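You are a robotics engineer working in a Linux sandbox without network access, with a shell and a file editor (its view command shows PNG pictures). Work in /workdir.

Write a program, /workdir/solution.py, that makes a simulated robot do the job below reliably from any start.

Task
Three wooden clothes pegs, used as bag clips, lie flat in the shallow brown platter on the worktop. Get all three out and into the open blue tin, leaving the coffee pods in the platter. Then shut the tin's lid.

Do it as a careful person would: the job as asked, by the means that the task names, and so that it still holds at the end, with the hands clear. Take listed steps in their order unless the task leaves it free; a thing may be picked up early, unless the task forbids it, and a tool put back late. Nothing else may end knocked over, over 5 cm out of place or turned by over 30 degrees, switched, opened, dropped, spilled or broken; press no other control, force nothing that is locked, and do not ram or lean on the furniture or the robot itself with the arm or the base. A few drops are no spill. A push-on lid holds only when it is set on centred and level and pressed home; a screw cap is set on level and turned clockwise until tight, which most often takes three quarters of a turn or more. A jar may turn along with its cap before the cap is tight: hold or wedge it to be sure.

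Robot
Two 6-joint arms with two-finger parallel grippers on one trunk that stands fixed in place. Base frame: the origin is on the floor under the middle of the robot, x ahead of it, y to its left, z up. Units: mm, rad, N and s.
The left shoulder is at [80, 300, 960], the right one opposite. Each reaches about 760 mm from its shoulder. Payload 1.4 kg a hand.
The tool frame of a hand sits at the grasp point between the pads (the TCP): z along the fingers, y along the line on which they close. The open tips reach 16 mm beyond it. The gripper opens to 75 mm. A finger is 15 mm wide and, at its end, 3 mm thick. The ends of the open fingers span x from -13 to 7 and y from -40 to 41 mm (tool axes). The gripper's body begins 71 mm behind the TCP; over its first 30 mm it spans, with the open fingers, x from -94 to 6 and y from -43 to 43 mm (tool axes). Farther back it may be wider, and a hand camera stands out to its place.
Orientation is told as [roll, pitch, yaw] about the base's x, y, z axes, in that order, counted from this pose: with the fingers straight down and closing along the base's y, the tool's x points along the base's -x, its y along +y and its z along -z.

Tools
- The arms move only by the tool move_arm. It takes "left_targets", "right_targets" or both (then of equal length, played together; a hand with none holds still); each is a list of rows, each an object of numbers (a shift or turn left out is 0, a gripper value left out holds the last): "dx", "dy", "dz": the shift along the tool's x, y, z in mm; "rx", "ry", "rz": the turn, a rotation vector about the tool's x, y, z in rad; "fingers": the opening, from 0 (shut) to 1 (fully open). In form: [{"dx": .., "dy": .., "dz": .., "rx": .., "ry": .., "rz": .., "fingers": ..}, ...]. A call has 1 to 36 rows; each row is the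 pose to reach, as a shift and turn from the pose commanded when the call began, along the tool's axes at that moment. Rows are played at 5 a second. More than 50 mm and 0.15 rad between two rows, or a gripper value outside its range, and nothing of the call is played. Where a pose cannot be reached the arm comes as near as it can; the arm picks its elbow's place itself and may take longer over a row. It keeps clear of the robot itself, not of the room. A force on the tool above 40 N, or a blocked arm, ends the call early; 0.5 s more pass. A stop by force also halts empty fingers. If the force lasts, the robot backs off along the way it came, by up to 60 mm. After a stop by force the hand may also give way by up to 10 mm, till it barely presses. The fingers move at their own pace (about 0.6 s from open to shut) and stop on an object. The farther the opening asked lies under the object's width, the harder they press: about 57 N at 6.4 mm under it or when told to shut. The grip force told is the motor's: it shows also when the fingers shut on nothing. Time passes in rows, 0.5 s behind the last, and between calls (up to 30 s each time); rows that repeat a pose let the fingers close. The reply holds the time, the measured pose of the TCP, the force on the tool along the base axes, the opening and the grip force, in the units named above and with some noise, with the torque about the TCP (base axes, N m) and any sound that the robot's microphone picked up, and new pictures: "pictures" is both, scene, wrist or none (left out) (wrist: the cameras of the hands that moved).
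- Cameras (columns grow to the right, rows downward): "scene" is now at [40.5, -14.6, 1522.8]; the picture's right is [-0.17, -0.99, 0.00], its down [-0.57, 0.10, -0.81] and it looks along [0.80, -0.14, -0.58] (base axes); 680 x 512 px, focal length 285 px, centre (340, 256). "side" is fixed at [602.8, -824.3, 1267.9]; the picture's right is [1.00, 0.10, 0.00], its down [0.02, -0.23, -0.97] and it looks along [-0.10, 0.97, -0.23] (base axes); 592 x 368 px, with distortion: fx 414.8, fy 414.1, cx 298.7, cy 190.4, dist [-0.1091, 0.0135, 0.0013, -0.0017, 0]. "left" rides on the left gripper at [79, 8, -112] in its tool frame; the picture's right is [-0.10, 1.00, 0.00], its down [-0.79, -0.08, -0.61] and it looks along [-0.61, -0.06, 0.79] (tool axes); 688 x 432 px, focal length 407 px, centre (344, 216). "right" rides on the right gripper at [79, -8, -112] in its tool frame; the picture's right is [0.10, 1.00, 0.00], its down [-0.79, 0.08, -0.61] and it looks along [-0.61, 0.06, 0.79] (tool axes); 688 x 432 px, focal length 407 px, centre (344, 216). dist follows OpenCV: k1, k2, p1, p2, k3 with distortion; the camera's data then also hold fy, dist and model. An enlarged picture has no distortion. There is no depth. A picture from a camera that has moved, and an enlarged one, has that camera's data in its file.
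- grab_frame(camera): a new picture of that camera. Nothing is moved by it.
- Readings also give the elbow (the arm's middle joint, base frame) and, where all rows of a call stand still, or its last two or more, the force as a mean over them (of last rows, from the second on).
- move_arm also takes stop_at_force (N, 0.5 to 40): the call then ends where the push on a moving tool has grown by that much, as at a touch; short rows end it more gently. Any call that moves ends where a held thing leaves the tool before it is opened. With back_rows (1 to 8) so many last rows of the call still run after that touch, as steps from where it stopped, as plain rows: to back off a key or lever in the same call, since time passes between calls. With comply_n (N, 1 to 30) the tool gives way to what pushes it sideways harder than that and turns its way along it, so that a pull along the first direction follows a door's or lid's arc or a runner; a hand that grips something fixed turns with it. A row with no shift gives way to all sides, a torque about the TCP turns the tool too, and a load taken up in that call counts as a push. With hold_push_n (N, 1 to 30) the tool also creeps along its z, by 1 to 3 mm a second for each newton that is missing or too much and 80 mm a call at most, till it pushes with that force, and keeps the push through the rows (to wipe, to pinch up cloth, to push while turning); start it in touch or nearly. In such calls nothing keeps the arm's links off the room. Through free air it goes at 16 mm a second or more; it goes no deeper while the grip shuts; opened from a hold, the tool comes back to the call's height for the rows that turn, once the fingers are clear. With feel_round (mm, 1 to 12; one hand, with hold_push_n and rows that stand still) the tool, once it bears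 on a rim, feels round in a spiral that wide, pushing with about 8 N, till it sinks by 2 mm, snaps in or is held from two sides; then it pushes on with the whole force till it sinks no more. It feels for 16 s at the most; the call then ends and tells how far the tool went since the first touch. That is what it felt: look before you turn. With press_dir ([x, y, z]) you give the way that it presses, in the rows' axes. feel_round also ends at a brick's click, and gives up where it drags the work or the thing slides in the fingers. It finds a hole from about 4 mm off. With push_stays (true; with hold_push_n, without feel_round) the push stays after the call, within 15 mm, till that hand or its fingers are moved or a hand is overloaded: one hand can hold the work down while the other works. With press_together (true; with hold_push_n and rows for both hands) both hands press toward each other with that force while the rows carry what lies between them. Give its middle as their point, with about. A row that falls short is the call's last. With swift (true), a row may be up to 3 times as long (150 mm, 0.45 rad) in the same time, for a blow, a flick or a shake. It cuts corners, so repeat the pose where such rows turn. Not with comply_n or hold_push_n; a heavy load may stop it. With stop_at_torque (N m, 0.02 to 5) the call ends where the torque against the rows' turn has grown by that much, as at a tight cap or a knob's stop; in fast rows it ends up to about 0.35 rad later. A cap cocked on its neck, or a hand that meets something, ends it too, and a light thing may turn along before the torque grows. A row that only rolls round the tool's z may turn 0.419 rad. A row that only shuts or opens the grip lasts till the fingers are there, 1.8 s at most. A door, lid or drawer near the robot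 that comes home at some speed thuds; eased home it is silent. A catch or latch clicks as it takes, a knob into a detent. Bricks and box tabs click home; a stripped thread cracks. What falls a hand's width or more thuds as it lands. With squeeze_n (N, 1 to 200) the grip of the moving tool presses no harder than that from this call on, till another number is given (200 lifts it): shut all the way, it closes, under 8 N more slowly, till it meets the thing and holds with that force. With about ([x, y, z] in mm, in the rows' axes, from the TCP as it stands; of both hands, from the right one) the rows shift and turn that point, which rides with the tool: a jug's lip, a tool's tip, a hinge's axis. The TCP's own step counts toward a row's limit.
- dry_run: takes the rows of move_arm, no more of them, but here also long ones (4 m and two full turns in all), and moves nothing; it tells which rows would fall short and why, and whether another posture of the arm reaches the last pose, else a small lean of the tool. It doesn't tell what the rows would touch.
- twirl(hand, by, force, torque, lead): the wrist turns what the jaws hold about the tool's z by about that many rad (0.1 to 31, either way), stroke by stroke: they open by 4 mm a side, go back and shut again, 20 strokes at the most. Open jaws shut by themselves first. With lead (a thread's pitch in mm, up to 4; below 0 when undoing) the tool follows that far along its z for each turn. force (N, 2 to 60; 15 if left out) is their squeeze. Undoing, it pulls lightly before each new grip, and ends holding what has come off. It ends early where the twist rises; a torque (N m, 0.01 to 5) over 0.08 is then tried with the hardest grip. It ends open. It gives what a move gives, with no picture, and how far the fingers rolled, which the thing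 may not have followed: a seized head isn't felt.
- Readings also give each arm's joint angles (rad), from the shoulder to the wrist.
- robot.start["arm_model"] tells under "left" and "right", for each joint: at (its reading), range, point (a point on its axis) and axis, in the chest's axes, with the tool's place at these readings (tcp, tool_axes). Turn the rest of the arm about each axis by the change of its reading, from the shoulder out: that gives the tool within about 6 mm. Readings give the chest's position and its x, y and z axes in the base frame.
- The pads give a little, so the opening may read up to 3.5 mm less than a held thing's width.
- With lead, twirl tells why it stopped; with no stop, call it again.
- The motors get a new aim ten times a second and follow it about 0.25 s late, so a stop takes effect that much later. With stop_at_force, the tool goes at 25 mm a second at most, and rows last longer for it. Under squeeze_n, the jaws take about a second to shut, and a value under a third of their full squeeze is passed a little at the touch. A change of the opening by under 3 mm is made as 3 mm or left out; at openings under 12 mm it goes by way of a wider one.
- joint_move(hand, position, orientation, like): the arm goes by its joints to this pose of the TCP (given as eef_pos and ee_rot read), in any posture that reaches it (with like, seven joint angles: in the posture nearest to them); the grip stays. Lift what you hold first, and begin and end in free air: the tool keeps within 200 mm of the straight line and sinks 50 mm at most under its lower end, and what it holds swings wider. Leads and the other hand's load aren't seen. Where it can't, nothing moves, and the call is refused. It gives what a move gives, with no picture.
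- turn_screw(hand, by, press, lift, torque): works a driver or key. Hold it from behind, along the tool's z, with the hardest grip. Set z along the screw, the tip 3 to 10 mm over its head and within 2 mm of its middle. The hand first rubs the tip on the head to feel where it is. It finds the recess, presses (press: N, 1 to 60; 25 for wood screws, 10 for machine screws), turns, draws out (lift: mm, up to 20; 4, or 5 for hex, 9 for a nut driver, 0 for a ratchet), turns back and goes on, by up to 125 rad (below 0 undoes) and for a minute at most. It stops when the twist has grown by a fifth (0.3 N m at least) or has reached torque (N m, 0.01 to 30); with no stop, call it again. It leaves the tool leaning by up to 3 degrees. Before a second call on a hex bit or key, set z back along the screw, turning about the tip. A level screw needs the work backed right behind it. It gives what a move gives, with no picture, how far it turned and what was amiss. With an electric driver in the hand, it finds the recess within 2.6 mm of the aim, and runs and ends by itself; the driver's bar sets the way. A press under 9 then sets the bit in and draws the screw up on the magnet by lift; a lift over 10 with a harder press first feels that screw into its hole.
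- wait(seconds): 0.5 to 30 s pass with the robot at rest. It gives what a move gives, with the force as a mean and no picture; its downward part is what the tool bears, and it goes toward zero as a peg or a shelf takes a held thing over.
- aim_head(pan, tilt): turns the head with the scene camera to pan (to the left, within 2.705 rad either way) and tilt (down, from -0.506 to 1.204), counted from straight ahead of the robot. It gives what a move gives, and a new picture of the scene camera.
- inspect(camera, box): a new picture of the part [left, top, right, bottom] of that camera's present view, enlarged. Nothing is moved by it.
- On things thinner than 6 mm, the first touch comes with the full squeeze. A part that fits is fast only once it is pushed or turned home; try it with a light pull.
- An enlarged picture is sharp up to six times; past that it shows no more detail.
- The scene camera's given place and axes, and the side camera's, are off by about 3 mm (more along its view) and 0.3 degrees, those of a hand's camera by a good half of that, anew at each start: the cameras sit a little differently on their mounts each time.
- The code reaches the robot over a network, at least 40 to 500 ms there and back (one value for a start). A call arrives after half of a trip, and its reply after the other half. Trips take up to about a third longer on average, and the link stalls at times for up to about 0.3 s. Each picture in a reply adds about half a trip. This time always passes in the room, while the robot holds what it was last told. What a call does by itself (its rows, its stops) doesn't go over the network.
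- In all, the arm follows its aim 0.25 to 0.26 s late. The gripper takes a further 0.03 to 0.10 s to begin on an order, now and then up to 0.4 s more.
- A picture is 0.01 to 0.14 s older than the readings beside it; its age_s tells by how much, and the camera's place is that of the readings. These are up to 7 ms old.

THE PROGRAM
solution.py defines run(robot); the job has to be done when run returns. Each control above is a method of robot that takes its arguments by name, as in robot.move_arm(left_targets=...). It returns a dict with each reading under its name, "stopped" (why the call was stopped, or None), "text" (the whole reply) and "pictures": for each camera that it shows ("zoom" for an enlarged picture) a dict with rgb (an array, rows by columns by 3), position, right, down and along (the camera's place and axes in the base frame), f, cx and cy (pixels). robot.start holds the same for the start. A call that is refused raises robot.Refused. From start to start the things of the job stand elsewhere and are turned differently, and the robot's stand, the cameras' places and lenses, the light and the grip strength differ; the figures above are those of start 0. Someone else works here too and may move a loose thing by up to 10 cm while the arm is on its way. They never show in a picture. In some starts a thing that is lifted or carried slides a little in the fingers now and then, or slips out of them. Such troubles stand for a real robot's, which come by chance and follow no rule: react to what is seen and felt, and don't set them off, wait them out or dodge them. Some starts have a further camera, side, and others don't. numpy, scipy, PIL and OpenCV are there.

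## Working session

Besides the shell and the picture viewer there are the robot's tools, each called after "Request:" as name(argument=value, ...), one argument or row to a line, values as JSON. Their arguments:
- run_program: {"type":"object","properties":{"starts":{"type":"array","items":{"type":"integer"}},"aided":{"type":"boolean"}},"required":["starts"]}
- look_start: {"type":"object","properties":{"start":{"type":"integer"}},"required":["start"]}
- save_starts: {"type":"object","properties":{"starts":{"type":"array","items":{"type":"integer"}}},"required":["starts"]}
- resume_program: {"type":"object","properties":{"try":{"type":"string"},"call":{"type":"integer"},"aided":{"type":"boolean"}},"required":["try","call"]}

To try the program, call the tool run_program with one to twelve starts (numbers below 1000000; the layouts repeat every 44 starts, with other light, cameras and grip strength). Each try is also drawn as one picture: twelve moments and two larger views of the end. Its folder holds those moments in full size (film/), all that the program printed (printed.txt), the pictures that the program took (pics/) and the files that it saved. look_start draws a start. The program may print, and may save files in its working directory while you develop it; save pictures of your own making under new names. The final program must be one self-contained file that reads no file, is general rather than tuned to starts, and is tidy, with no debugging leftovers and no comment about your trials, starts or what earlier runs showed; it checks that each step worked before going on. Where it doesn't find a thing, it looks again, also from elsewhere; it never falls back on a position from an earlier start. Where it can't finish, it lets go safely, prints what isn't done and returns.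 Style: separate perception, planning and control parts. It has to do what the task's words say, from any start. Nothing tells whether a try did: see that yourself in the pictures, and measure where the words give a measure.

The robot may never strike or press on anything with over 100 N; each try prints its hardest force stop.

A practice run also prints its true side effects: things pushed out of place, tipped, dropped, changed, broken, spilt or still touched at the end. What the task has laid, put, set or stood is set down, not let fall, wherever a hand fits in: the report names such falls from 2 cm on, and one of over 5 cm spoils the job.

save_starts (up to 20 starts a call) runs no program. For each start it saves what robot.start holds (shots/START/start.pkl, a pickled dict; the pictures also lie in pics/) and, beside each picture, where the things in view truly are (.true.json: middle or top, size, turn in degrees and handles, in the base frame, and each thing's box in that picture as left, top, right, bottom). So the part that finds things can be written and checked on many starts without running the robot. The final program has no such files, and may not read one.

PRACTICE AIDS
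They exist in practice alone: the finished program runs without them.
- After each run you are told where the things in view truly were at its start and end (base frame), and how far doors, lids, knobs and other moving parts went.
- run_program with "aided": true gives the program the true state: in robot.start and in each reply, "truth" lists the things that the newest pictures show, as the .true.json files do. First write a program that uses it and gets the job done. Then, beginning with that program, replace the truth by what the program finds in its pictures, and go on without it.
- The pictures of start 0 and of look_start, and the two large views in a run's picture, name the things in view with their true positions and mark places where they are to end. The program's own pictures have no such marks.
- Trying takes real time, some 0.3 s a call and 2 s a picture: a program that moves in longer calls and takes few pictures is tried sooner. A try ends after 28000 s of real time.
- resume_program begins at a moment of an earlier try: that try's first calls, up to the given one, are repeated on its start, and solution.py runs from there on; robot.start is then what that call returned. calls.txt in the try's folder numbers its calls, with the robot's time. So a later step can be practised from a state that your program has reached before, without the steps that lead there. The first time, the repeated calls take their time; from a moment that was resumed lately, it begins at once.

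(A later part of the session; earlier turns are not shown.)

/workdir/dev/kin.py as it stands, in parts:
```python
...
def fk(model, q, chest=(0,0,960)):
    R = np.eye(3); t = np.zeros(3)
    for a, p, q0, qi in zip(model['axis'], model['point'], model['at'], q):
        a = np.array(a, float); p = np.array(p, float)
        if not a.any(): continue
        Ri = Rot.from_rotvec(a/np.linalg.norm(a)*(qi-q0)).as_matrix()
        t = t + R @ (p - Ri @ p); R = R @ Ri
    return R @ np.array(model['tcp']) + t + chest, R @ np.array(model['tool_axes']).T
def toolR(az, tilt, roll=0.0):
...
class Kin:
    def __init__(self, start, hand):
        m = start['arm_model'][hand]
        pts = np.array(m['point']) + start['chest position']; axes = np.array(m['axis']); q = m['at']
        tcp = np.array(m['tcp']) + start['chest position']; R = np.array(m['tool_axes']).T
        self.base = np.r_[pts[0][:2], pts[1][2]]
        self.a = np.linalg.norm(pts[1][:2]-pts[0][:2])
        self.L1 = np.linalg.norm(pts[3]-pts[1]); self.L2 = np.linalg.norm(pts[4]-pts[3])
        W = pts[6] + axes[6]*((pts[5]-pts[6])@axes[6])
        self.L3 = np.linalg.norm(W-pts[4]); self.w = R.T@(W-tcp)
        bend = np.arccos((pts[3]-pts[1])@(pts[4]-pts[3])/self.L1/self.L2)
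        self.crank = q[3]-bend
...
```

```bash
cd /workdir; cat > dev/a_model.py <<'E'
"""Put the three clothes pegs from the platter into the blue tin and shut its lid.

Parts: geometry (shapes and kinematics), perception (pictures to poses),
planning (poses to paths) and control (paths to motion, and the job itself).
Lengths are in mm and angles in rad, in the robot's base frame.
"""
from dataclasses import dataclass, field, replace

import cv2
import numpy as np
from scipy import ndimage
from scipy.spatial.transform import Rotation

# =============================================================================
# Geometry
# =============================================================================

UP = np.array([0.0, 0.0, 1.0])
TOOL_DOWN = np.diag([-1.0, 1.0, -1.0])   # tool axes when the fingers point straight down
TIP = np.array([-1.0, 0.0, 16.0])        # middle of the fingertips, tool frame
FULL_OPENING = 75.0
WORKTOP_Z = 880.0
PEG_COUNT = 3


def wrap(angle):
    return (angle + np.pi) % (2 * np.pi) - np.pi


def heading(angle):
    """Level unit vector(s) at an angle from the x axis."""
    return np.stack([np.cos(angle), np.sin(angle), np.zeros_like(angle)], -1)


def turn(axis, angle):
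    """Rotation matrices about the x (0), y (1) or z (2) axis."""
    angle = np.asarray(angle, float)
    i, j = (axis + 1) % 3, (axis + 2) % 3
    matrix = np.zeros(angle.shape + (3, 3))
    matrix[..., axis, axis] = 1.0
    matrix[..., i, i] = matrix[..., j, j] = np.cos(angle)
    matrix[..., j, i] = np.sin(angle)
    matrix[..., i, j] = -np.sin(angle)
    return matrix


def hinge(value):
    return np.maximum(value, 0.0)


def corner_distance(*gaps):
    """Signed distance to a convex corner, from the signed distances to its faces."""
    return np.sqrt(sum(hinge(gap) ** 2 for gap in gaps)) + np.minimum(np.maximum.reduce(gaps), 0.0)


def box_distance(points, centre, axes, half):
    gaps = np.abs((points - centre) @ axes) - half
    return corner_distance(gaps[..., 0], gaps[..., 1], gaps[..., 2])


def minimise(residuals, start, probe, rounds=25):
    """Levenberg-Marquardt; residuals maps a batch of parameter rows to rows of residuals."""
    x = np.array(start, float)
    probe = np.broadcast_to(np.asarray(probe, float), x.shape)
    eye = np.eye(len(x))
    damping, cost = 1e-4, np.inf
    for _ in range(rounds):
        rows = residuals(np.vstack([x, x + eye * probe]))
        slopes = rows[1:] - rows[0]
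        cost = rows[0] @ rows[0]
        dampings = damping * np.array([0.1, 1.0, 10.0, 100.0, 1e3, 1e4])
        steps = [np.linalg.solve(slopes @ slopes.T + d * eye, -slopes @ rows[0]) for d in dampings]
        trials = x + np.array(steps) * probe
        costs = (residuals(trials) ** 2).sum(1)
        best = np.argmin(costs)
        if costs[best] >= cost:
            break
        gain = cost - costs[best]
        x, cost, damping = trials[best], costs[best], max(dampings[best], 1e-8)
        if gain < 1e-3 * cost:
            break
    return x, cost


@dataclass(frozen=True)
class Peg:
    centre: np.ndarray
    axes: np.ndarray            # columns: along, across, up

    HALF = np.array([36.0, 6.5, 5.0])

    @property
    def yaw(self):
        return np.arctan2(self.axes[1, 0], self.axes[0, 0])

    def distance(self, points):
        return box_distance(points, self.centre, self.axes, self.HALF)

    def outline(self):
        """Points along the four long edges."""
        grid = [(a, b, c) for a in np.linspace(-1, 1, 5) for b in (-1, 1) for c in (-1, 1)]
        return self.centre + (np.array(grid) * self.HALF) @ self.axes.T


@dataclass(frozen=True)
class Pod:
    xy: np.ndarray

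    RADIUS = 20.0
    TOP = WORKTOP_Z + 29.0

    def distance(self, points):
        return corner_distance(np.linalg.norm(points[..., :2] - self.xy, axis=-1) - self.RADIUS,
                               points[..., 2] - self.TOP)


@dataclass(frozen=True)
class Platter:
    xy: np.ndarray

    RADIUS = 145.0
    FLAT_RADIUS = 97.0
    FLOOR = WORKTOP_Z + 6.0
    RIM = WORKTOP_Z + 38.0
    SLOPE = np.arctan2(RIM - FLOOR, RADIUS - FLAT_RADIUS)

    def radius_of(self, points):
        return np.linalg.norm(points[..., :2] - self.xy, axis=-1)

    def surface(self, points):
        """Height of whatever a thing lies on there: the platter's inside or the worktop."""
        radius = self.radius_of(points)
        inside = self.FLOOR + hinge(radius - self.FLAT_RADIUS) * np.tan(self.SLOPE)
        return np.where(radius < self.RADIUS, inside, WORKTOP_Z)

    def wall_distance(self, points):
        """Distance to the sloping wall, a thin cone."""
        out, up = self.radius_of(points) - self.RADIUS, points[..., 2] - self.RIM
        along = out * np.cos(self.SLOPE) + up * np.sin(self.SLOPE)
        across = up * np.cos(self.SLOPE) - out * np.sin(self.SLOPE)
        return corner_distance(along, np.abs(across + 2.5) - 2.5)


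@dataclass(frozen=True)
class Tin:
    xy: np.ndarray
    yaw: float                  # from the tin's middle toward its hinge
    lid: float                  # 0 is shut

    HALF = np.array([42.5, 47.5])
    ROUNDING = 7.0
    WALL = 2.0
    FLOOR = WORKTOP_Z + 3.0
    RIM = WORKTOP_Z + 115.0
    LID_OPEN = np.radians(105.0)
    LID_MIDDLE = np.array([46.5, 0.0, 4.0])     # lid frame: from the hinge, along it, outward
    LID_HALF = np.array([44.0, 48.5, 3.0])
    TAB_MIDDLE = np.array([97.0, 0.0, 4.0])
    TAB_HALF = np.array([8.0, 18.0, 2.0])

    @property
    def pivot(self):
        return np.append(self.xy, self.RIM + 1.0) + 45.0 * heading(self.yaw)

    def lid_axes(self, angle=None):
        return turn(2, self.yaw + np.pi) @ turn(1, -(self.lid if angle is None else angle))

    def plan_distance(self, points):
        """Signed level distance to the outside of the walls."""
        gaps = np.abs((points[..., :2] - self.xy) @ turn(2, self.yaw)[:2, :2]) - self.HALF + self.ROUNDING
        return corner_distance(gaps[..., 0], gaps[..., 1]) - self.ROUNDING

    def solid_distance(self, points):
        return corner_distance(self.plan_distance(points), points[..., 2] - self.RIM)

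    def well_distance(self, points):
        """Room round points that have to stay inside the walls or above them."""
        return corner_distance(-self.plan_distance(points) - self.WALL, points[..., 2] - self.RIM)

    def lid_distance(self, points, angle=None):
        local = (points - self.pivot) @ self.lid_axes(angle)
        return np.minimum(box_distance(local, self.LID_MIDDLE, np.eye(3), self.LID_HALF),
                          box_distance(local, self.TAB_MIDDLE, np.eye(3), self.TAB_HALF))


@dataclass(frozen=True)
class Worktop:
    inward: np.ndarray          # level unit vector from the front edge toward the wall
    edge: float                 # where the front edge lies along it

    FREE_STRIP = 265.0          # appliances stand behind a strip this deep

    def depth(self, points):
        return points[..., :2] @ self.inward - self.edge


@dataclass(frozen=True)
class Scene:
    worktop: Worktop
    platter: Platter
    tin: Tin
    pegs: list = field(default_factory=list)
    pods: list = field(default_factory=list)

    def without(self, peg):
        return replace(self, pegs=[other for other in self.pegs if other is not peg])

    def ground_distance(self, points):
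        in_platter = self.platter.radius_of(points) < Platter.FLAT_RADIUS + 8.0
        level = np.where(in_platter, Platter.FLOOR, WORKTOP_Z)
        return corner_distance(points[..., 2] - level, -self.worktop.depth(points))

    def appliance_distance(self, points):
        return corner_distance(Worktop.FREE_STRIP - self.worktop.depth(points),
                               Platter.RADIUS + 15.0 - self.platter.radius_of(points))

    def small_things_distance(self, points):
        distance = np.full(points.shape[:-1], 100.0)
        low = points[..., 2] < Pod.TOP + 35.0
        if low.any() and (self.pegs or self.pods):
            distance[low] = np.minimum.reduce([thing.distance(points[low]) for thing in self.pegs + self.pods])
        return distance


def tool_pose(grip):
    """TCP and tool axes for rows of (fingertip x, y, z, azimuth, tilt, lean).

    The fingers are tilted from straight down toward the azimuth, about the line on which
    they close; lean raises that line from level.
    """
    grip = np.asarray(grip, float)
    axes = turn(2, grip[..., 3]) @ turn(0, grip[..., 5]) @ turn(1, -grip[..., 4]) @ TOOL_DOWN
    return grip[..., :3] - axes @ TIP, axes


def finger_points(opening):
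    """Points on the outside of the two wedge-shaped fingers, tool frame."""
    slope = [(16, -8), (8, -15), (0, -22), (-8, -29), (-16, -36), (-24, -43), (-32, -51),
             (-40, -59), (-48, -70), (-54, -82), (-61, -101), (-71, -102), (-80, -102)]
    points = []
    for z, back in slope:
        outer = opening / 2 + 3.0 + 21.0 * min(1.0, (16.0 - z) / 68.0)
        for x in np.linspace(7.0, back, 2 + int((7.0 - back) / 45.0)):
            points += [(x, outer, z), (x, -outer, z)]
        if z > -60 and opening < 20.0:
            points += [(7.0, 0.0, z), (back, 0.0, z)]
    return np.array(points)


class ArmModel:
    """Closed-form kinematics of one arm, and balls that cover its hand, wrist and forearm.

    Joints here are: swivel, shoulder, elbow, wrist pitch, wrist swing and roll.
    """

    def __init__(self, start, hand):
        model = start["arm_model"][hand]
        chest, chest_axes = np.array(start["chest position"]), np.array(start["chest axes"])
        points = chest + np.array(model["point"]) @ chest_axes
        roll_axis = np.array(model["axis"][6]) @ chest_axes
        tcp = chest + np.array(model["tcp"]) @ chest_axes
        wrist = points[6] + roll_axis * ((points[5] - points[6]) @ roll_axis)
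        upper, fore = points[3] - points[1], points[4] - points[3]
        self.hand = hand
        self.side = 1.0 if hand == "left" else -1.0
        self.base = np.append(points[0][:2], points[1][2])
        self.offset = np.linalg.norm(points[1] - self.base)
        self.upper, self.fore = np.linalg.norm(upper), np.linalg.norm(fore)
        self.link = np.linalg.norm(wrist - points[4])
        self.wrist = np.array(model["tool_axes"]) @ chest_axes @ (wrist - tcp)
        self.crank = model["at"][3] - np.arccos(upper @ fore / self.upper / self.fore)
        ranges = np.array(model["range"])[[0, 1, 3, 4, 5, 6]]
        ranges[0] = (-1.5, 1.5)
        ranges[4] -= ranges[4].mean()
        self.low, self.high = ranges.T
        plate = [(x, y, -91, 11) for x in (-83, -57, -31, -5) for y in (-32, -11, 11, 32)
                 if x in (-83, -5) or abs(y) > 20]
        motor = [(-44, 0, -120, 30), (-44, 0, -143, 32), (-87, 0, -112, 20), (*self.wrist, 46)]
        camera = [(x, self.side * x / 10, -122, 8) for x in (-4, 14, 32, 50, 66)] + [(86, self.side * 9, -122, 20)]
        self.balls = np.array(plate + motor + camera, float)
        self.radii = np.append(self.balls[:, 3], [44.0, 40.0, 40.0, 40.0, 40.0])

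    def solve(self, tcp, axes):
        """Joints, reach to spare, and the places of the elbow and the wrist's pitch joint."""
        wrist = tcp + axes @ self.wrist - self.base
        swivel = np.arctan2(wrist[..., 1], wrist[..., 0])
        local = turn(2, -swivel) @ axes
        swing = np.arcsin(np.clip(local[..., 1, 2], -1.0, 1.0))
        pitch = np.arctan2(local[..., 0, 2], -local[..., 2, 2])
        cos, sin = np.cos(pitch), np.sin(pitch)
        roll = np.arctan2(local[..., 0, 1] * cos + local[..., 2, 1] * sin,
                          -local[..., 0, 0] * cos - local[..., 2, 0] * sin)
        out = np.hypot(wrist[..., 0], wrist[..., 1]) - self.offset - self.link * sin
        up = wrist[..., 2] + self.link * cos
        span = np.hypot(out, up)
        bend = np.arccos(np.clip((span ** 2 - self.upper ** 2 - self.fore ** 2) / (2 * self.upper * self.fore), -1, 1))
        shoulder = np.arctan2(out, up) - np.arctan2(self.fore * np.sin(bend), self.upper + self.fore * np.cos(bend))
        elbow = bend + self.crank
        joints = np.stack([swivel, shoulder, elbow, np.pi - pitch - shoulder - elbow, swing, roll], -1)

        def place(level, height):
            return self.base + heading(swivel) * (self.offset + level)[..., None] + UP * height[..., None]

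        return (joints, self.upper + self.fore - span,
                place(self.upper * np.sin(shoulder), self.upper * np.cos(shoulder)), place(out, up))

    def forward(self, joints):
        swivel, shoulder, elbow, wrist_pitch, swing, roll = np.moveaxis(joints, -1, 0)
        pitch, fore = np.pi - shoulder - elbow - wrist_pitch, shoulder + elbow - self.crank
        out = self.offset + self.upper * np.sin(shoulder) + self.fore * np.sin(fore) + self.link * np.sin(pitch)
        up = self.upper * np.cos(shoulder) + self.fore * np.cos(fore) - self.link * np.cos(pitch)
        axes = turn(2, swivel) @ turn(1, -pitch) @ turn(0, swing) @ TOOL_DOWN @ turn(2, roll)
        return self.base + heading(swivel) * out[..., None] + UP * up[..., None] - axes @ self.wrist, axes

    def posture(self, tcp, axes):
        """Room to each joint's ends (about mm at the hand), and the middles of the covering balls."""
        joints, spare, elbow, wrist = self.solve(tcp, axes)
        room = np.concatenate([np.minimum(joints - self.low, self.high - joints) * 150.0, spare[..., None]], -1)
        forearm = wrist[..., None, :] + (elbow - wrist)[..., None, :] * np.array([0.0, 0.2, 0.4, 0.6, 0.8])[:, None]
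        return room, np.concatenate([carried(self.balls[:, :3], tcp, axes), forearm], -2)


def carried(points, tcp, axes):
    """Tool-frame points in the base frame, for one pose or a batch of them."""
    return tcp[..., None, :] + points @ np.swapaxes(axes, -1, -2)

E
cat > dev/common.py <<'E'
import pickle, json, glob, os, time, sys
import numpy as np
np.set_printoptions(precision=2, suppress=True, linewidth=170)
def load(*parts):
    g = sys.modules['__main__'].__dict__
    for p in parts: exec(compile(open(f'/workdir/dev/{p}.py').read(), p, 'exec'), g)
def start(s): return pickle.load(open(f'/workdir/shots/{s}/start.pkl','rb'))
def truth(s):
    T={}
    for f in glob.glob(f'/workdir/shots/{s}/pics/*.true.json'):
        for t in json.load(open(f))['things']: T[(t['name'],tuple(t['centre']))]=t
    return [T[k] for k in sorted(T)]
def true_scene(T, edge=290):
    M = sys.modules['__main__']
    pegs=[t for t in T if t['name']=='clothes peg']
    y0=min(t['yaw'] for t in pegs); R=M.turn(2,np.radians(y0))[:2,:2]
    third=max(pegs,key=lambda t:t['yaw']); P=np.array(third['centre'][:2])+R@[26,68]
    tin=[t for t in T if t['name']=='soda tin'][0]
    return M.Scene(M.Worktop(R[:,0],P@R[:,0]-edge), M.Platter(P), M.Tin(np.array(tin['centre'][:2]),np.radians(tin['yaw']+90),np.radians(105)),
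       [M.Peg(np.array(t['centre']),M.turn(2,np.radians(t['yaw']))) for t in pegs],[M.Pod(P+R@d) for d in ([11,30],[40,-20],[57,30])])
E
python3 - <<'E'
import sys; sys.path.insert(0,'dev')
from common import *
load('a_model')
from PIL import Image
st=start(3); A=ArmModel(st,'right'); print(A.wrist,A.link,A.crank,A.low,A.high)
p,R=tool_pose([600,-100,900,0.1,0.6,0.1]); q,sp,e,w=A.solve(p,R); print(q,sp,e,w); p2,R2=A.forward(q); print(p2-p,np.abs(R2-R).max())
ims=[]
for s in (3,13,27):
    c=start(s)['pictures']['scene']; sc=true_scene(truth(s))
    a,b=np.meshgrid(np.arange(-400,300,1.),np.arange(500,-400,-1.),indexing='ij'); a=a[::-1]
    n=sc.worktop.inward; t=np.array([-n[1],n[0]])
    P=np.dstack([sc.platter.xy+a[...,None]*n+b[...,None]*t,np.full(a.shape,880.)])-c['position']
    z=P@c['along']; im=cv2.remap(c['rgb'],(c['cx']+c['f']*(P@c['right'])/z).astype('f4'),(c['cy']+c['f']*(P@c['down'])/z).astype('f4'),cv2.INTER_CUBIC)
    for k in range(0,700,100): cv2.line(im,(0,k),(12,k),(0,255,0))
    for k in range(0,900,100): cv2.line(im,(k,300),(k,306),(0,255,0))
    ims.append(cv2.resize(im,None,fx=.7,fy=.7,interpolation=cv2.INTER_AREA))
Image.fromarray(np.hstack(ims)).save('/tmp/a.png')
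E
```

```text
[ -44.01   -0.06 -166.29] 74.05122239903707 0.2399585839500582 [-1.5  -1.54  0.03 -1.54 -1.54 -2.06] [1.5  2.06 3.05 1.54 1.54 2.06]
[ 0.36  0.81  1.02  0.7  -0.06  0.27] 38.86697051329793 [ 258.82 -226.46 1141.09] [ 495.2  -138.78 1134.79]
[ 0. -0.  0.] 1.1102230246251565e-16
```

View /tmp/a.png

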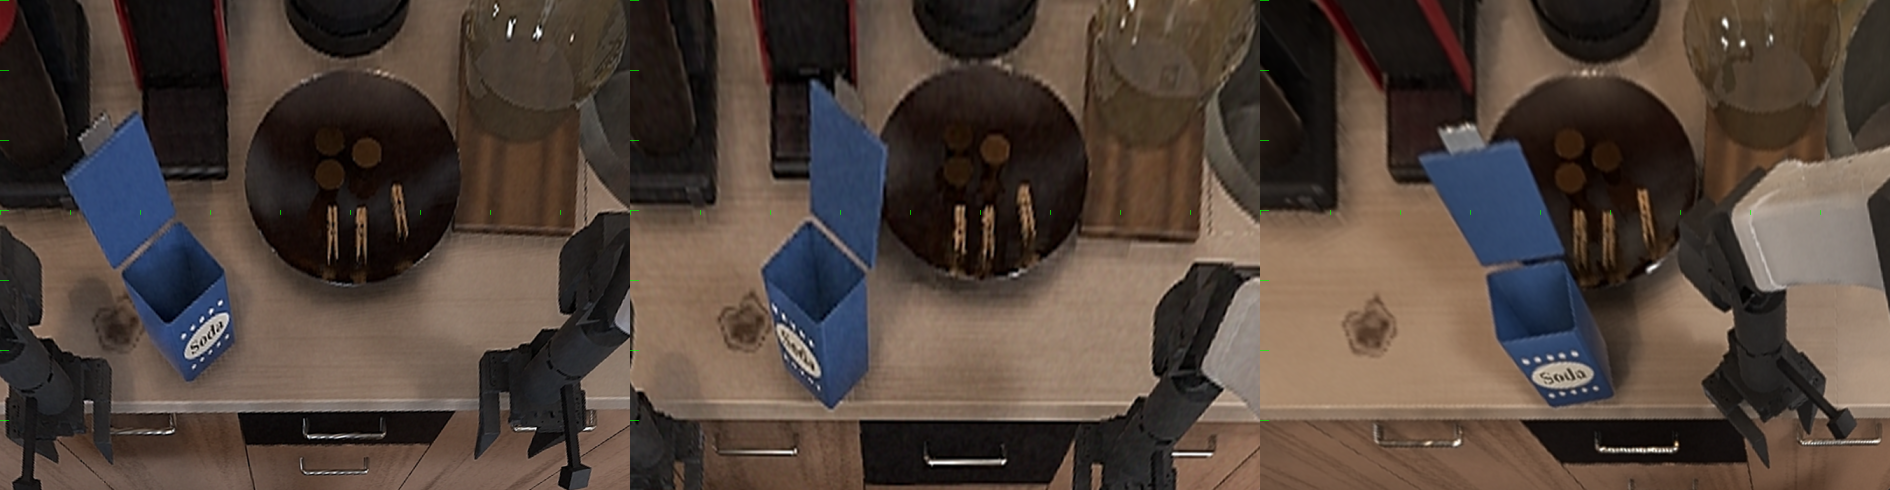

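```bash
cd /workdir; python3 - <<'E'
s=open('dev/a_model.py').read()
a=s.index('class ArmModel:'); 
s=s[:a]+'''def carried(points, tcp, axes):
    """Tool-frame points in the base frame, for one pose or a batch of them."""
    return tcp[..., None, :] + points @ np.swapaxes(axes, -1, -2)


def wrist_angles(axes, swivel):
    """Pitch from straight down, sideways swing and roll of a tool, in the arm's plane."""
    local = turn(2, -swivel) @ axes
    pitch = np.arctan2(local[..., 0, 2], -local[..., 2, 2])
    cos, sin = np.cos(pitch), np.sin(pitch)
    roll = np.arctan2(local[..., 0, 1] * cos + local[..., 2, 1] * sin,
                      -local[..., 0, 0] * cos - local[..., 2, 0] * sin)
    return pitch, np.arcsin(np.clip(local[..., 1, 2], -1.0, 1.0)), roll


class ArmModel:
    """Closed-form kinematics of one arm, and balls that cover its hand, wrist and forearm.

    A stance is a row (fingertip x, y, z, pitch, swing, roll) that tells where the hand truly is.
    shift and twist hold how far the true hand was last seen from where the motors read it.
    """

    def __init__(self, start, hand):
        model = start["arm_model"][hand]
        chest, chest_axes = np.array(start["chest position"]), np.array(start["chest axes"])
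        points = chest + np.array(model["point"]) @ chest_axes
        roll_axis = np.array(model["axis"][6]) @ chest_axes
        tcp = chest + np.array(model["tcp"]) @ chest_axes
        wrist = points[6] + roll_axis * ((points[5] - points[6]) @ roll_axis)
        upper, fore = points[3] - points[1], points[4] - points[3]
        self.hand = hand
        self.side = 1.0 if hand == "left" else -1.0
        self.shift, self.twist = np.zeros(3), np.eye(3)
        self.base = np.append(points[0][:2], points[1][2])
        self.offset = np.linalg.norm(points[1] - self.base)
        self.upper, self.fore = np.linalg.norm(upper), np.linalg.norm(fore)
        self.link = np.linalg.norm(wrist - points[4])
        self.wrist = np.array(model["tool_axes"]) @ chest_axes @ (wrist - tcp)
        self.crank = model["at"][3] - np.arccos(upper @ fore / self.upper / self.fore)
        ranges = np.array(model["range"])[[1, 3, 4, 5, 6]]
        ranges[3] -= ranges[3].mean()
        self.low, self.high = ranges.T
        plate = [(x, y, -91, 11) for x in (-83, -57, -31, -5) for y in (-32, -11, 11, 32)
                 if x in (-83, -5) or abs(y) > 20]
        motor = [(-44, 0, -120, 30), (-44, 0, -143, 32), (-87, 0, -112, 20), (*self.wrist, 46)]
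        camera = [(x, self.side * x / 10, -122, 8) for x in (-4, 14, 32, 50, 66)] + [(86, self.side * 9, -122, 20)]
        self.balls = np.array(plate + motor + camera, float)
        self.radii = np.append(self.balls[:, 3], [44.0, 40.0, 40.0, 40.0, 40.0])

    def bearing(self, point):
        return np.arctan2(point[..., 1] - self.base[1], point[..., 0] - self.base[0])

    def pose(self, stance):
        stance = np.asarray(stance, float)
        axes = (turn(2, self.bearing(stance)) @ turn(1, -stance[..., 3]) @ turn(0, stance[..., 4])
                @ TOOL_DOWN @ turn(2, stance[..., 5]))
        return stance[..., :3] - axes @ TIP, axes

    def stance(self, tcp, axes):
        tip = tcp + axes @ TIP
        return np.concatenate([tip, np.stack(wrist_angles(axes, self.bearing(tip)), -1)], -1)

    def as_read(self, tcp, axes):
        read = self.twist.T @ axes
        return tcp + (axes - read) @ TIP - self.shift, read

    def as_true(self, tcp, axes):
        true = self.twist @ axes
        return tcp + (axes - true) @ TIP + self.shift, true

    def posture(self, tcp, axes):
        """Room to the joints' ends and to full stretch (about mm at the hand), and the balls' middles."""
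        read_tcp, read_axes = self.as_read(tcp, axes)
        wrist = read_tcp + read_axes @ self.wrist
        swivel = self.bearing(wrist)
        pitch, swing, roll = wrist_angles(read_axes, swivel)
        out = np.linalg.norm((wrist - self.base)[..., :2], axis=-1) - self.offset - self.link * np.sin(pitch)
        up = wrist[..., 2] - self.base[2] + self.link * np.cos(pitch)
        span = np.hypot(out, up)
        bend = np.arccos(np.clip((span ** 2 - self.upper ** 2 - self.fore ** 2) / (2 * self.upper * self.fore), -1, 1))
        shoulder = np.arctan2(out, up) - np.arctan2(self.fore * np.sin(bend), self.upper + self.fore * np.cos(bend))
        elbow = bend + self.crank
        joints = np.stack([shoulder, elbow, np.pi - pitch - shoulder - elbow, swing, roll], -1)
        room = np.concatenate([np.minimum(joints - self.low, self.high - joints) * 150.0,
                               (self.upper + self.fore - span)[..., None]], -1)
        share = np.linspace(0.0, 0.8, 5)
        level = out[..., None] + (self.upper * np.sin(shoulder) - out)[..., None] * share
        height = up[..., None] + (self.upper * np.cos(shoulder) - up)[..., None] * share
        forearm = self.base + heading(swivel)[..., None, :] * (self.offset + level)[..., None] + UP * height[..., None]
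        return room, np.concatenate([carried(self.balls[:, :3], tcp, axes), forearm], -2)


'''
open('dev/a_model.py','w').write(s)
E
sed -i 's/edge=290/edge=275/' dev/common.py
cat > dev/c_plan.py <<'E'
# =============================================================================
# Planning
# =============================================================================

STANCE_PROBE = np.array([0.5, 0.5, 0.5, 0.004, 0.004, 0.004])
STANCE_SCALE = np.array([1.0, 1.0, 1.0, 120.0, 120.0, 70.0])    # mm of travel that a unit is worth
JOINT_ROOM = 12.0
BODY_ROOM = 16.0
GRASP_OPENING = 34.0
RELEASE_OPENING = 21.0
VIEW_HEIGHT = 58.0


@dataclass(frozen=True)
class Plan:
    stances: np.ndarray
    cost: float
    sound: bool                 # within reach and clear of everything
    held: Peg = None            # the peg as it will sit in the hand, tool frame
    drop: float = 0.0


def blend(stances, parts):
    """Cut each leg between stances into equal parts."""
    share = (np.arange(parts) / parts)[:, None]
    legs = stances[..., :-1, None, :] + np.diff(stances, axis=-2)[..., None, :] * share
    return np.concatenate([legs.reshape(stances.shape[:-2] + (-1, 6)), stances[..., -1:, :]], -2)


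def flatten(*parts):
    return np.concatenate([np.reshape(part, (len(part), -1)) for part in parts], 1)


def body_room(arm, scene, tcp, axes, lid=None):
    """Room at the joints, and round the hand's body, camera and forearm."""
    joints, balls = arm.posture(tcp, axes)
    distance = np.minimum.reduce([
        scene.ground_distance(balls), scene.platter.wall_distance(balls), scene.appliance_distance(balls),
        scene.small_things_distance(balls), scene.tin.solid_distance(balls), scene.tin.lid_distance(balls, lid)])
    return joints, distance - arm.radii


def body_strain(joints, body):
    return flatten(3.0 * hinge(JOINT_ROOM - joints), hinge(BODY_ROOM - body))


def body_is_clear(joints, body):
    return joints.min() > 0.5 * JOINT_ROOM and body.min() > 0.4 * BODY_ROOM


def furniture_distance(scene, points):
    return np.minimum.reduce([scene.tin.solid_distance(points), scene.tin.lid_distance(points),
                              scene.appliance_distance(points)])


def best_of(residuals, seeds, probe, tries):
    """Refine the most promising seeds and give the best result."""
    costs = np.concatenate([(residuals(batch) ** 2).sum(1) for batch in np.array_split(seeds, 1 + len(seeds) // 100)])
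    return min((minimise(residuals, seeds[index], probe) for index in np.argsort(costs)[:tries]), key=lambda r: r[1])


def plan_grasp(arm, scene, peg, hold, seed=None):
    """From a viewing stance down to a grasp about `hold` mm ahead of the peg's middle.

    Parameters: hold, azimuth, tilt, lean, and the viewing stance's set-back and tilt.
    """
    others = scene.without(peg)
    fingers, toes = finger_points(GRASP_OPENING), finger_points(GRASP_OPENING)[:4]

    def mismatch(x):
        return wrap(2.0 * (x[:, 1] - peg.yaw)) / 2.0

    def grips(x):
        spot = peg.centre + heading(x[:, 1] - mismatch(x)) * x[:, :1]
        low = np.column_stack([spot, x[:, 1:4]])
        toe = carried(toes, *tool_pose(low))
        low[:, 2] += (peg.centre[2] - Peg.HALF[2] - toe[..., 2]).max(1)
        high = low.copy()
        high[:, :3] += UP * VIEW_HEIGHT - heading(x[:, 1]) * x[:, 4:5]
        high[:, 4] = x[:, 5]
        return np.stack([high, low], 1)

    def rooms(x):
        tcp, axes = tool_pose(blend(grips(x), 3))
        points = carried(fingers, tcp, axes)
        return (*body_room(arm, scene, tcp, axes), furniture_distance(scene, points),
                others.small_things_distance(points), scene.platter.wall_distance(points))

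    def residuals(x):
        joints, body, furniture, neighbours, wall = rooms(x)
        return flatten(body_strain(joints, body), hinge(BODY_ROOM - furniture), hinge(6.0 - neighbours),
                       hinge(2.0 - wall), 0.5 * (x[:, 0] - hold), 3.0 * hinge(np.abs(x[:, 0]) - 21.0),
                       10.0 * mismatch(x), 60.0 * hinge(np.abs(mismatch(x)) - 0.3), 70.0 * x[:, 3],
                       8.0 * (x[:, 2] - 0.7), 0.05 * (x[:, 4] - 15.0), 10.0 * (x[:, 5] - x[:, 2]))

    seeds = np.array([(hold, peg.yaw + flip + skew, tilt, 0.0, 30.0, tilt) for flip in (0.0, np.pi)
                      for skew in (-0.4, 0.0, 0.4) for tilt in (-0.7, -0.3, 0.1, 0.4, 0.6, 0.8)])
    x, cost = best_of(residuals, seeds, (0.5, 0.004, 0.004, 0.004, 0.5, 0.004), 2)
    joints, body, furniture, neighbours, wall = rooms(x[None])
    tcp, axes = tool_pose(grips(x[None])[0])
    lying = turn(2, x[1]) @ turn(0, x[3])
    middle = np.append((tcp[1] + axes[1] @ TIP)[:2], peg.centre[2]) - lying[:, 0] * x[0]
    sound = (body_is_clear(joints, body) and furniture.min() > 6.0 and neighbours.min() > 0.0 and wall.min() > -4.0
             and abs(mismatch(x[None])[0]) < 0.55 and abs(x[3]) < 0.22 and abs(x[0]) < 25.0)
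    plan = Plan(arm.stance(tcp, axes), cost, sound, Peg((middle - tcp[1]) @ axes[1], axes[1].T @ lying))
    plan.__dict__['dbg'] = (x, np.degrees(mismatch(x[None])[0]), [r.min() for r in rooms(x[None])])
    return plan


def plan_release(arm, scene, held, seed=None):
    """From above the tin down into it, so that the held peg ends as low as the hand allows."""
    tin = scene.tin
    fingers, outline = finger_points(RELEASE_OPENING), held.outline()

    def rooms(x):
        tcp, axes = arm.pose(blend(x.reshape(-1, 3, 6), 3))
        finger, peg = carried(fingers, tcp, axes), carried(outline, tcp, axes)
        return (*body_room(arm, scene, tcp, axes),
                np.minimum(tin.well_distance(finger), tin.lid_distance(finger)),
                np.minimum(tin.well_distance(peg), tin.lid_distance(peg)), peg[..., 2])

    def residuals(x):
        keys = x.reshape(-1, 3, 6)
        joints, body, finger, peg, heights = rooms(x)
        drop = heights[:, -1].mean(1) - Tin.FLOOR - Peg.HALF[2]
        return flatten(body_strain(joints, body + 4.0), hinge(7.0 - finger), 0.8 * hinge(13.0 - peg),
                       2.0 * hinge(Tin.RIM + 16.0 - heights[:, 0].min(1)), hinge(Tin.FLOOR + 6.0 - heights[:, -1].min(1)),
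                       0.25 * hinge(drop), hinge(drop - 36.0), 0.2 * (keys[:, 1, 2] - keys[:, ::2, 2].mean(1)),
                       0.05 * np.diff(keys, axis=1) * STANCE_SCALE * (1, 1, 0.3, 1, 1, 1), 3.0 * keys[..., 4])

    if seed is None:
        out = heading(arm.bearing(tin.xy))[:2]
        seeds = np.array([np.concatenate([(*(tin.xy + out * shift), Tin.RIM + rise, pitch + 0.002 * rise, swing, roll)
                                          for rise in (35.0, -15.0, -65.0)])
                          for roll in np.linspace(-1.9, 1.9, 9) for pitch in (0.3, 0.5, 0.7)
                          for swing in (-0.3, 0.0, 0.3) for shift in (-15.0, 15.0)])
        x, cost = best_of(residuals, seeds, np.tile(STANCE_PROBE, 3), 4)
    else:
        x, cost = minimise(residuals, seed.ravel(), np.tile(STANCE_PROBE, 3))
    joints, body, finger, peg, heights = rooms(x[None])
    drop = heights[0, -1].mean() - Tin.FLOOR - Peg.HALF[2]
    sound = body_is_clear(joints, body) and finger.min() > 2.0 and peg.min() > 6.0 and drop < 43.0
    plan = Plan(x.reshape(3, 6), cost, sound, held, drop)
    plan.__dict__['dbg'] = (heights[0,-1].min()-Tin.FLOOR, [r.min() for r in rooms(x[None])[:4]])
    return plan


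E
cat > t_plan.py <<'E'
import os; os.environ['OMP_NUM_THREADS']='1'; os.environ['OPENBLAS_NUM_THREADS']='1'
import sys; sys.path.insert(0,'dev')
from common import *
load('a_model','c_plan')
V=len(sys.argv)>1
for s in (map(int,sys.argv[1:]) if V else range(44)):
    st=start(s); sc=true_scene(truth(s)); t0=time.time(); out=[]
    for peg in sorted(sc.pegs,key=lambda p:-p.centre[1]):
        o=''
        for h in ('left','right'):
            A=ArmModel(st,h); best=None; anyg=False
            for hold in (-19,0,19):
                g=plan_grasp(A,sc,peg,hold)
                if V: print(s,h,hold,'G',g.sound,round(g.cost),g.dbg[0],round(g.dbg[1]),np.array(g.dbg[2]))
                if not g.sound: continue
                anyg=True
                r=plan_release(A,sc,g.held)
                if V: print('      R',r.sound,round(r.cost),'drop',round(r.drop),round(r.dbg[0]),np.array(r.dbg[1]),r.stances[[0,2]].ravel())
                if best is None or (not r.sound,g.cost+r.cost)<best[0]: best=((not r.sound,g.cost+r.cost),g,r,hold)
            o+=f' {h[0]}:'+('    ----     ' if best is None else f'{"ok" if best[2].sound else "NO"} {best[1].cost:3.0f}/{best[2].drop:2.0f}/{best[3]:+3d}')
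        out.append(o)
    print(f'{s:2d}','|'.join(out),f'{time.time()-t0:.0f}s',flush=True)
E
python3 t_plan.py 3
```

```text
3 left -19 G True 1 [-19.14  -0.03   0.81  -0.    24.21   0.83] -1 [11.99 23.27 86.81  9.07  3.28]
      R True 44 drop 25 5 [27.37 11.6   6.   12.9 ] [ 451.67  153.42 1042.33    0.36   -0.02    0.47  457.27  153.74  924.12    0.19   -0.09    0.47]
3 left 0 G True 2 [-0.29 -0.06  0.86 -0.   24.21  0.87] -4 [11.96 15.92 86.25  9.56 12.45]
      R True 71 drop 30 12 [12.78 10.51  5.66 12.06] [ 457.73  145.26 1041.04    0.33   -0.01    0.48  468.26  142.74  919.49    0.29   -0.12    0.44]
3 left 19 G True 12 [17.76 -0.3   0.85 -0.   30.14  0.83] -17 [11.95 17.33 80.91 13.12 21.45]
      R True 163 drop 39 26 [13.35  9.81  5.31  9.27] [ 484.34  137.9  1038.11    0.37    0.04    0.5   479.47  131.33  921.44    0.46   -0.18    0.43]
3 right -19 G True 0 [-19.    0.    0.7   0.   15.    0.7] 0 [36.52 40.66 86.65  8.85  2.83]
      R False 1388 drop 58 37 [10.34 29.61 -5.64  2.25] [ 450.54  151.04 1065.61    0.72   -0.26    1.57  472.04  164.58  955.83    0.54   -0.18    1.8 ]
3 right 0 G True 0 [ 0.   0.   0.7  0.  15.   0.7] 0 [22.05 40.66 86.67  8.85 11.71]
      R False 1670 drop 60 45 [10.09 16.56 -3.8   1.04] [ 472.06  147.91 1039.76    0.74   -0.01    1.44  485.51  157.14  947.64    0.57   -0.33    1.67]
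3 right 19 G True 0 [19.    0.    0.71  0.   16.34  0.72] 0 [12.   31.43 86.67  8.82 19.64]
      R False 1552 drop 59 54 [10.53  6.23 -4.45  5.4 ] [ 476.11  154.42 1034.86    0.76    0.29   -1.43  472.04  172.68  945.79    0.65    0.48   -1.35]
3 left -19 G True 6 [-20.33  -0.16   0.86  -0.01  24.07   0.89] -9 [11.91 15.74 93.83  6.02  2.52]
      R True 47 drop 25 5 [20.46 11.18  5.86 12.88] [ 450.49  150.46 1046.41    0.35   -0.02    0.45  455.5   151.78  926.64    0.19   -0.12    0.49]
3 left 0 G True 23 [-3.87 -0.3   0.87 -0.02 22.    0.91] -17 [11.73 14.73 93.72  4.42 10.23]
      R True 63 drop 29 10 [11.98 10.28  5.65 12.54] [ 457.26  143.65 1038.8     0.32   -0.04    0.47  465.5   143.91  920.18    0.27   -0.13    0.45]
3 left 19 G True 91 [ 8.16 -0.33  0.9  -0.05 25.28  0.89] -19 [11.49 11.09 96.78  4.08 17.08]
      R True 90 drop 32 15 [24.54 10.08  5.48 10.8 ] [ 478.12  142.05 1032.52    0.38   -0.07    0.48  474.48  138.42  918.19    0.38   -0.14    0.43]
3 right -19 G True 0 [-19.    0.    0.7   0.   15.    0.7] 0 [56.8  40.66 92.36  9.17  3.78]
      R False 1388 drop 58 37 [10.34 29.61 -5.64  2.25] [ 450.54  151.04 1065.61    0.72   -0.26    1.57  472.04  164.58  955.83    0.54   -0.18    1.8 ]
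3 right 0 G True 0 [ 0.   0.   0.7  0.  15.   0.7] 0 [41.85 40.66 92.37  8.85 13.29]
      R False 1670 drop 60 45 [10.09 16.56 -3.8   1.04] [ 472.06  147.91 1039.76    0.74   -0.01    1.44  485.51  157.14  947.64    0.57   -0.33    1.67]
3 right 19 G True 0 [19.   0.   0.7  0.  15.   0.7] 0 [26.62 35.11 92.36  8.85 22.13]
      R False 1546 drop 59 54 [10.5   6.34 -4.58  5.56] [ 476.15  154.48 1035.11    0.76    0.29   -1.43  471.98  172.65  945.66    0.65    0.48   -1.35]
3 left -19 G False 921 [-22.14  -0.29   1.01  -0.28  24.68   0.99] -24 [10.06 -3.95 70.29  8.77  3.68]
3 left 0 G False 1039 [-21.65  -0.28   1.01  -0.29  25.75   1.  ] -24 [10.04 -4.19 70.26  8.76  3.94]
3 left 19 G False 1340 [-21.29  -0.3    1.02  -0.26  32.7    0.96] -25 [ 9.92 -5.82 70.13  8.73  3.15]
3 right -19 G True 18 [-19.54   0.1    0.53  -0.    15.     0.53] -2 [11.99 47.05 49.75 26.07 -1.04]
      R False 2680 drop 62 56 [ 10.54  22.54 -11.22  -4.7 ] [ 448.49  104.82 1092.1     0.81    0.26   -0.69  450.44  147.26  946.      0.65    0.27   -0.13]
3 right 0 G True 0 [ 0.    0.14  0.7   0.   15.    0.7 ] 0 [38.28 40.66 50.15 23.87  2.02]
      R False 1670 drop 60 45 [10.09 16.56 -3.8   1.04] [ 472.06  147.91 1039.76    0.74   -0.01    1.44  485.51  157.14  947.64    0.57   -0.33    1.67]
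3 right 19 G True 0 [19.    0.14  0.7   0.   15.    0.7 ] 0 [21.4  27.03 50.14 21.41  5.74]
      R False 1546 drop 59 54 [10.5   6.34 -4.58  5.56] [ 476.15  154.48 1035.11    0.76    0.29   -1.43  471.98  172.65  945.66    0.65    0.48   -1.35]
 3  l:ok   1/25/-19 r:NO   0/58/-19| l:ok   6/25/-19 r:NO   0/58/-19| l:    ----      r:NO   0/59/+19 3s
```

```bash
cd /workdir; python3 t_plan.py
```

```text
 0  l:    ----      r:ok 214/34/ +0| l:    ----      r:ok   9/36/ +0| l:    ----      r:ok  16/35/ +0 3s
 1  l:    ----      r:ok 159/37/+19| l:    ----      r:ok  18/34/ +0| l:    ----      r:ok   0/38/+19 3s
 2  l:ok   0/22/-19 r:NO   0/52/+19| l:ok   0/22/-19 r:NO   0/52/+19| l:ok   2/31/ +0 r:NO   0/52/+19 4s
 3  l:ok   1/25/-19 r:NO   0/58/-19| l:ok   6/25/-19 r:NO   0/58/-19| l:    ----      r:NO   0/59/+19 3s
 4  l:    ----      r:ok   6/39/+19| l:    ----      r:ok   0/38/+19| l:    ----      r:ok   0/38/+19 3s
 5  l:ok 177/37/+19 r:    ----     | l:    ----      r:ok  50/34/-19| l:    ----      r:ok   0/32/ +0 3s
 6  l:    ----      r:ok   2/39/+19| l:    ----      r:ok   0/38/+19| l:    ----      r:ok   0/38/+19 3s
 7  l:    ----      r:NO   1/41/+19| l:    ----      r:NO   0/45/+19| l:    ----      r:NO   0/41/+19 3s
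 8  l:    ----      r:    ----     | l:    ----      r:    ----     | l:    ----      r:    ----      1s
 9  l:ok  12/26/-19 r:ok   0/40/+19| l:ok 179/26/-19 r:ok   0/40/+19| l:    ----      r:ok   0/40/+19 3s
10  l:ok   0/22/-19 r:NO   9/66/+19| l:ok   0/22/-19 r:NO   1/61/+19| l:ok  38/25/-19 r:NO   1/61/+19 6s
11  l:ok   0/26/-19 r:NO   7/64/-19| l:ok   0/26/-19 r:NO   1/66/-19| l:ok   2/30/ +0 r:NO  20/62/-19 5s
12  l:ok   0/23/-19 r:NO   1/64/+19| l:ok   1/24/-19 r:NO   0/63/+19| l:ok 194/26/-19 r:NO   0/63/+19 5s
13  l:    ----      r:    ----     | l:    ----      r:    ----     | l:    ----      r:    ----      2s
14  l:ok   0/31/ +0 r:NO   1/68/+19| l:ok   2/31/ +0 r:NO   0/68/+19| l:ok 196/39/-19 r:NO   0/70/+19 5s
15  l:ok   0/24/-19 r:NO   1/55/+19| l:ok   1/24/-19 r:NO   0/55/+19| l:ok 192/26/-19 r:NO   0/51/+19 5s
16  l:    ----      r:ok  71/31/-19| l:    ----      r:ok  15/38/+19| l:    ----      r:ok  15/37/ +0 3s
17  l:    ----      r:NO  67/56/+19| l:    ----      r:NO   2/63/ +0| l:    ----      r:NO 115/57/+19 3s
18  l:ok  75/25/-19 r:NO 109/68/+19| l:ok   4/25/-19 r:NO   8/67/+19| l:ok  23/25/-19 r:NO   2/66/+19 4s
19  l:ok   1/25/-19 r:NO   1/45/+19| l:ok   1/25/-19 r:NO   0/44/+19| l:ok 189/26/-19 r:NO   0/45/+19 5s
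20  l:    ----      r:ok   1/39/+19| l:    ----      r:ok   0/38/+19| l:    ----      r:ok   0/38/+19 3s
21  l:ok   1/25/-19 r:NO   0/43/+19| l:ok   6/25/-19 r:NO   0/46/+19| l:    ----      r:NO   0/46/+19 5s
22  l:    ----      r:    ----     | l:    ----      r:    ----     | l:    ----      r:    ----      1s
23  l:ok   0/26/-19 r:NO   1/77/+19| l:ok   1/24/-19 r:NO   0/82/-19| l:ok 190/26/-19 r:NO   0/76/+19 6s
24  l:ok 156/37/-19 r:ok 210/36/ +0| l:ok 268/24/-19 r:ok  10/35/ +0| l:    ----      r:ok   1/34/ +0 5s
25  l:ok   0/31/ +0 r:NO   1/56/+19| l:ok   2/31/ +0 r:NO   0/55/+19| l:ok 295/27/ +0 r:NO   0/55/+19 6s
26  l:ok   0/26/-19 r:NO   0/53/ +0| l:ok   1/25/-19 r:NO   0/52/+19| l:ok 193/26/-19 r:NO   0/47/+19 5s
27  l:    ----      r:ok 305/38/+19| l:    ----      r:ok  65/36/ +0| l:    ----      r:ok   0/36/ +0 3s
28  l:    ----      r:ok   0/38/-19| l:    ----      r:ok   0/38/-19| l:    ----      r:ok   0/37/ +0 3s
29  l:ok   0/23/-19 r:NO   1/60/+19| l:ok   1/24/-19 r:NO   0/58/+19| l:ok 194/26/-19 r:NO   0/58/+19 5s
30  l:ok  27/25/-19 r:ok   4/33/-19| l:ok   1/24/-19 r:ok   0/32/-19| l:    ----      r:ok   0/35/ +0 4s
31  l:ok 314/29/-19 r:ok 189/38/ +0| l:ok  38/30/ +0 r:ok  11/39/ +0| l:ok   3/30/ +0 r:ok   1/40/ +0 4s
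32  l:ok   3/22/-19 r:NO 111/51/+19| l:ok   0/22/-19 r:NO   9/50/+19| l:ok   2/30/ +0 r:NO   2/51/+19 5s
33  l:ok   0/22/-19 r:NO   0/45/+19| l:ok   0/22/-19 r:NO   0/42/ +0| l:ok   2/31/ +0 r:NO   0/42/ +0 5s
34  l:ok   0/24/-19 r:ok   0/39/ +0| l:ok   1/25/-19 r:ok   0/39/ +0| l:ok 259/26/ +0 r:ok   0/39/ +0 5s
35  l:ok   0/23/-19 r:NO   1/45/+19| l:ok   1/24/-19 r:NO   0/46/+19| l:ok 295/25/ +0 r:NO   0/45/+19 5s
36  l:    ----      r:ok  30/40/+19| l:    ----      r:ok   3/41/+19| l:    ----      r:ok   0/40/+19 4s
37  l:ok   0/31/-19 r:NO   1/63/+19| l:ok   1/25/-19 r:NO   0/60/+19| l:ok 190/27/-19 r:NO   0/60/+19 7s
38  l:ok   1/24/-19 r:NO   0/61/ +0| l:ok   6/25/-19 r:NO   0/61/ +0| l:    ----      r:NO   0/61/ +0 5s
39  l:ok 221/31/-19 r:    ----     | l:    ----      r:    ----     | l:    ----      r:    ----      2s
40  l:ok   0/31/ +0 r:NO   1/62/+19| l:ok   1/24/-19 r:NO   0/51/+19| l:ok 191/26/-19 r:NO   0/61/ +0 7s
41  l:ok  13/31/ +0 r:NO  31/51/ +0| l:ok   0/32/ +0 r:NO   9/50/+19| l:ok   2/31/ +0 r:NO   2/50/+19 6s
42  l:ok   0/22/-19 r:NO   9/73/+19| l:ok   0/22/-19 r:NO   1/80/+19| l:ok  38/25/-19 r:NO   1/72/+19 7s
43  l:ok   0/22/-19 r:NO   9/70/+19| l:ok   0/22/-19 r:NO   1/66/+19| l:ok  38/25/-19 r:NO   1/66/+19 7s
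```

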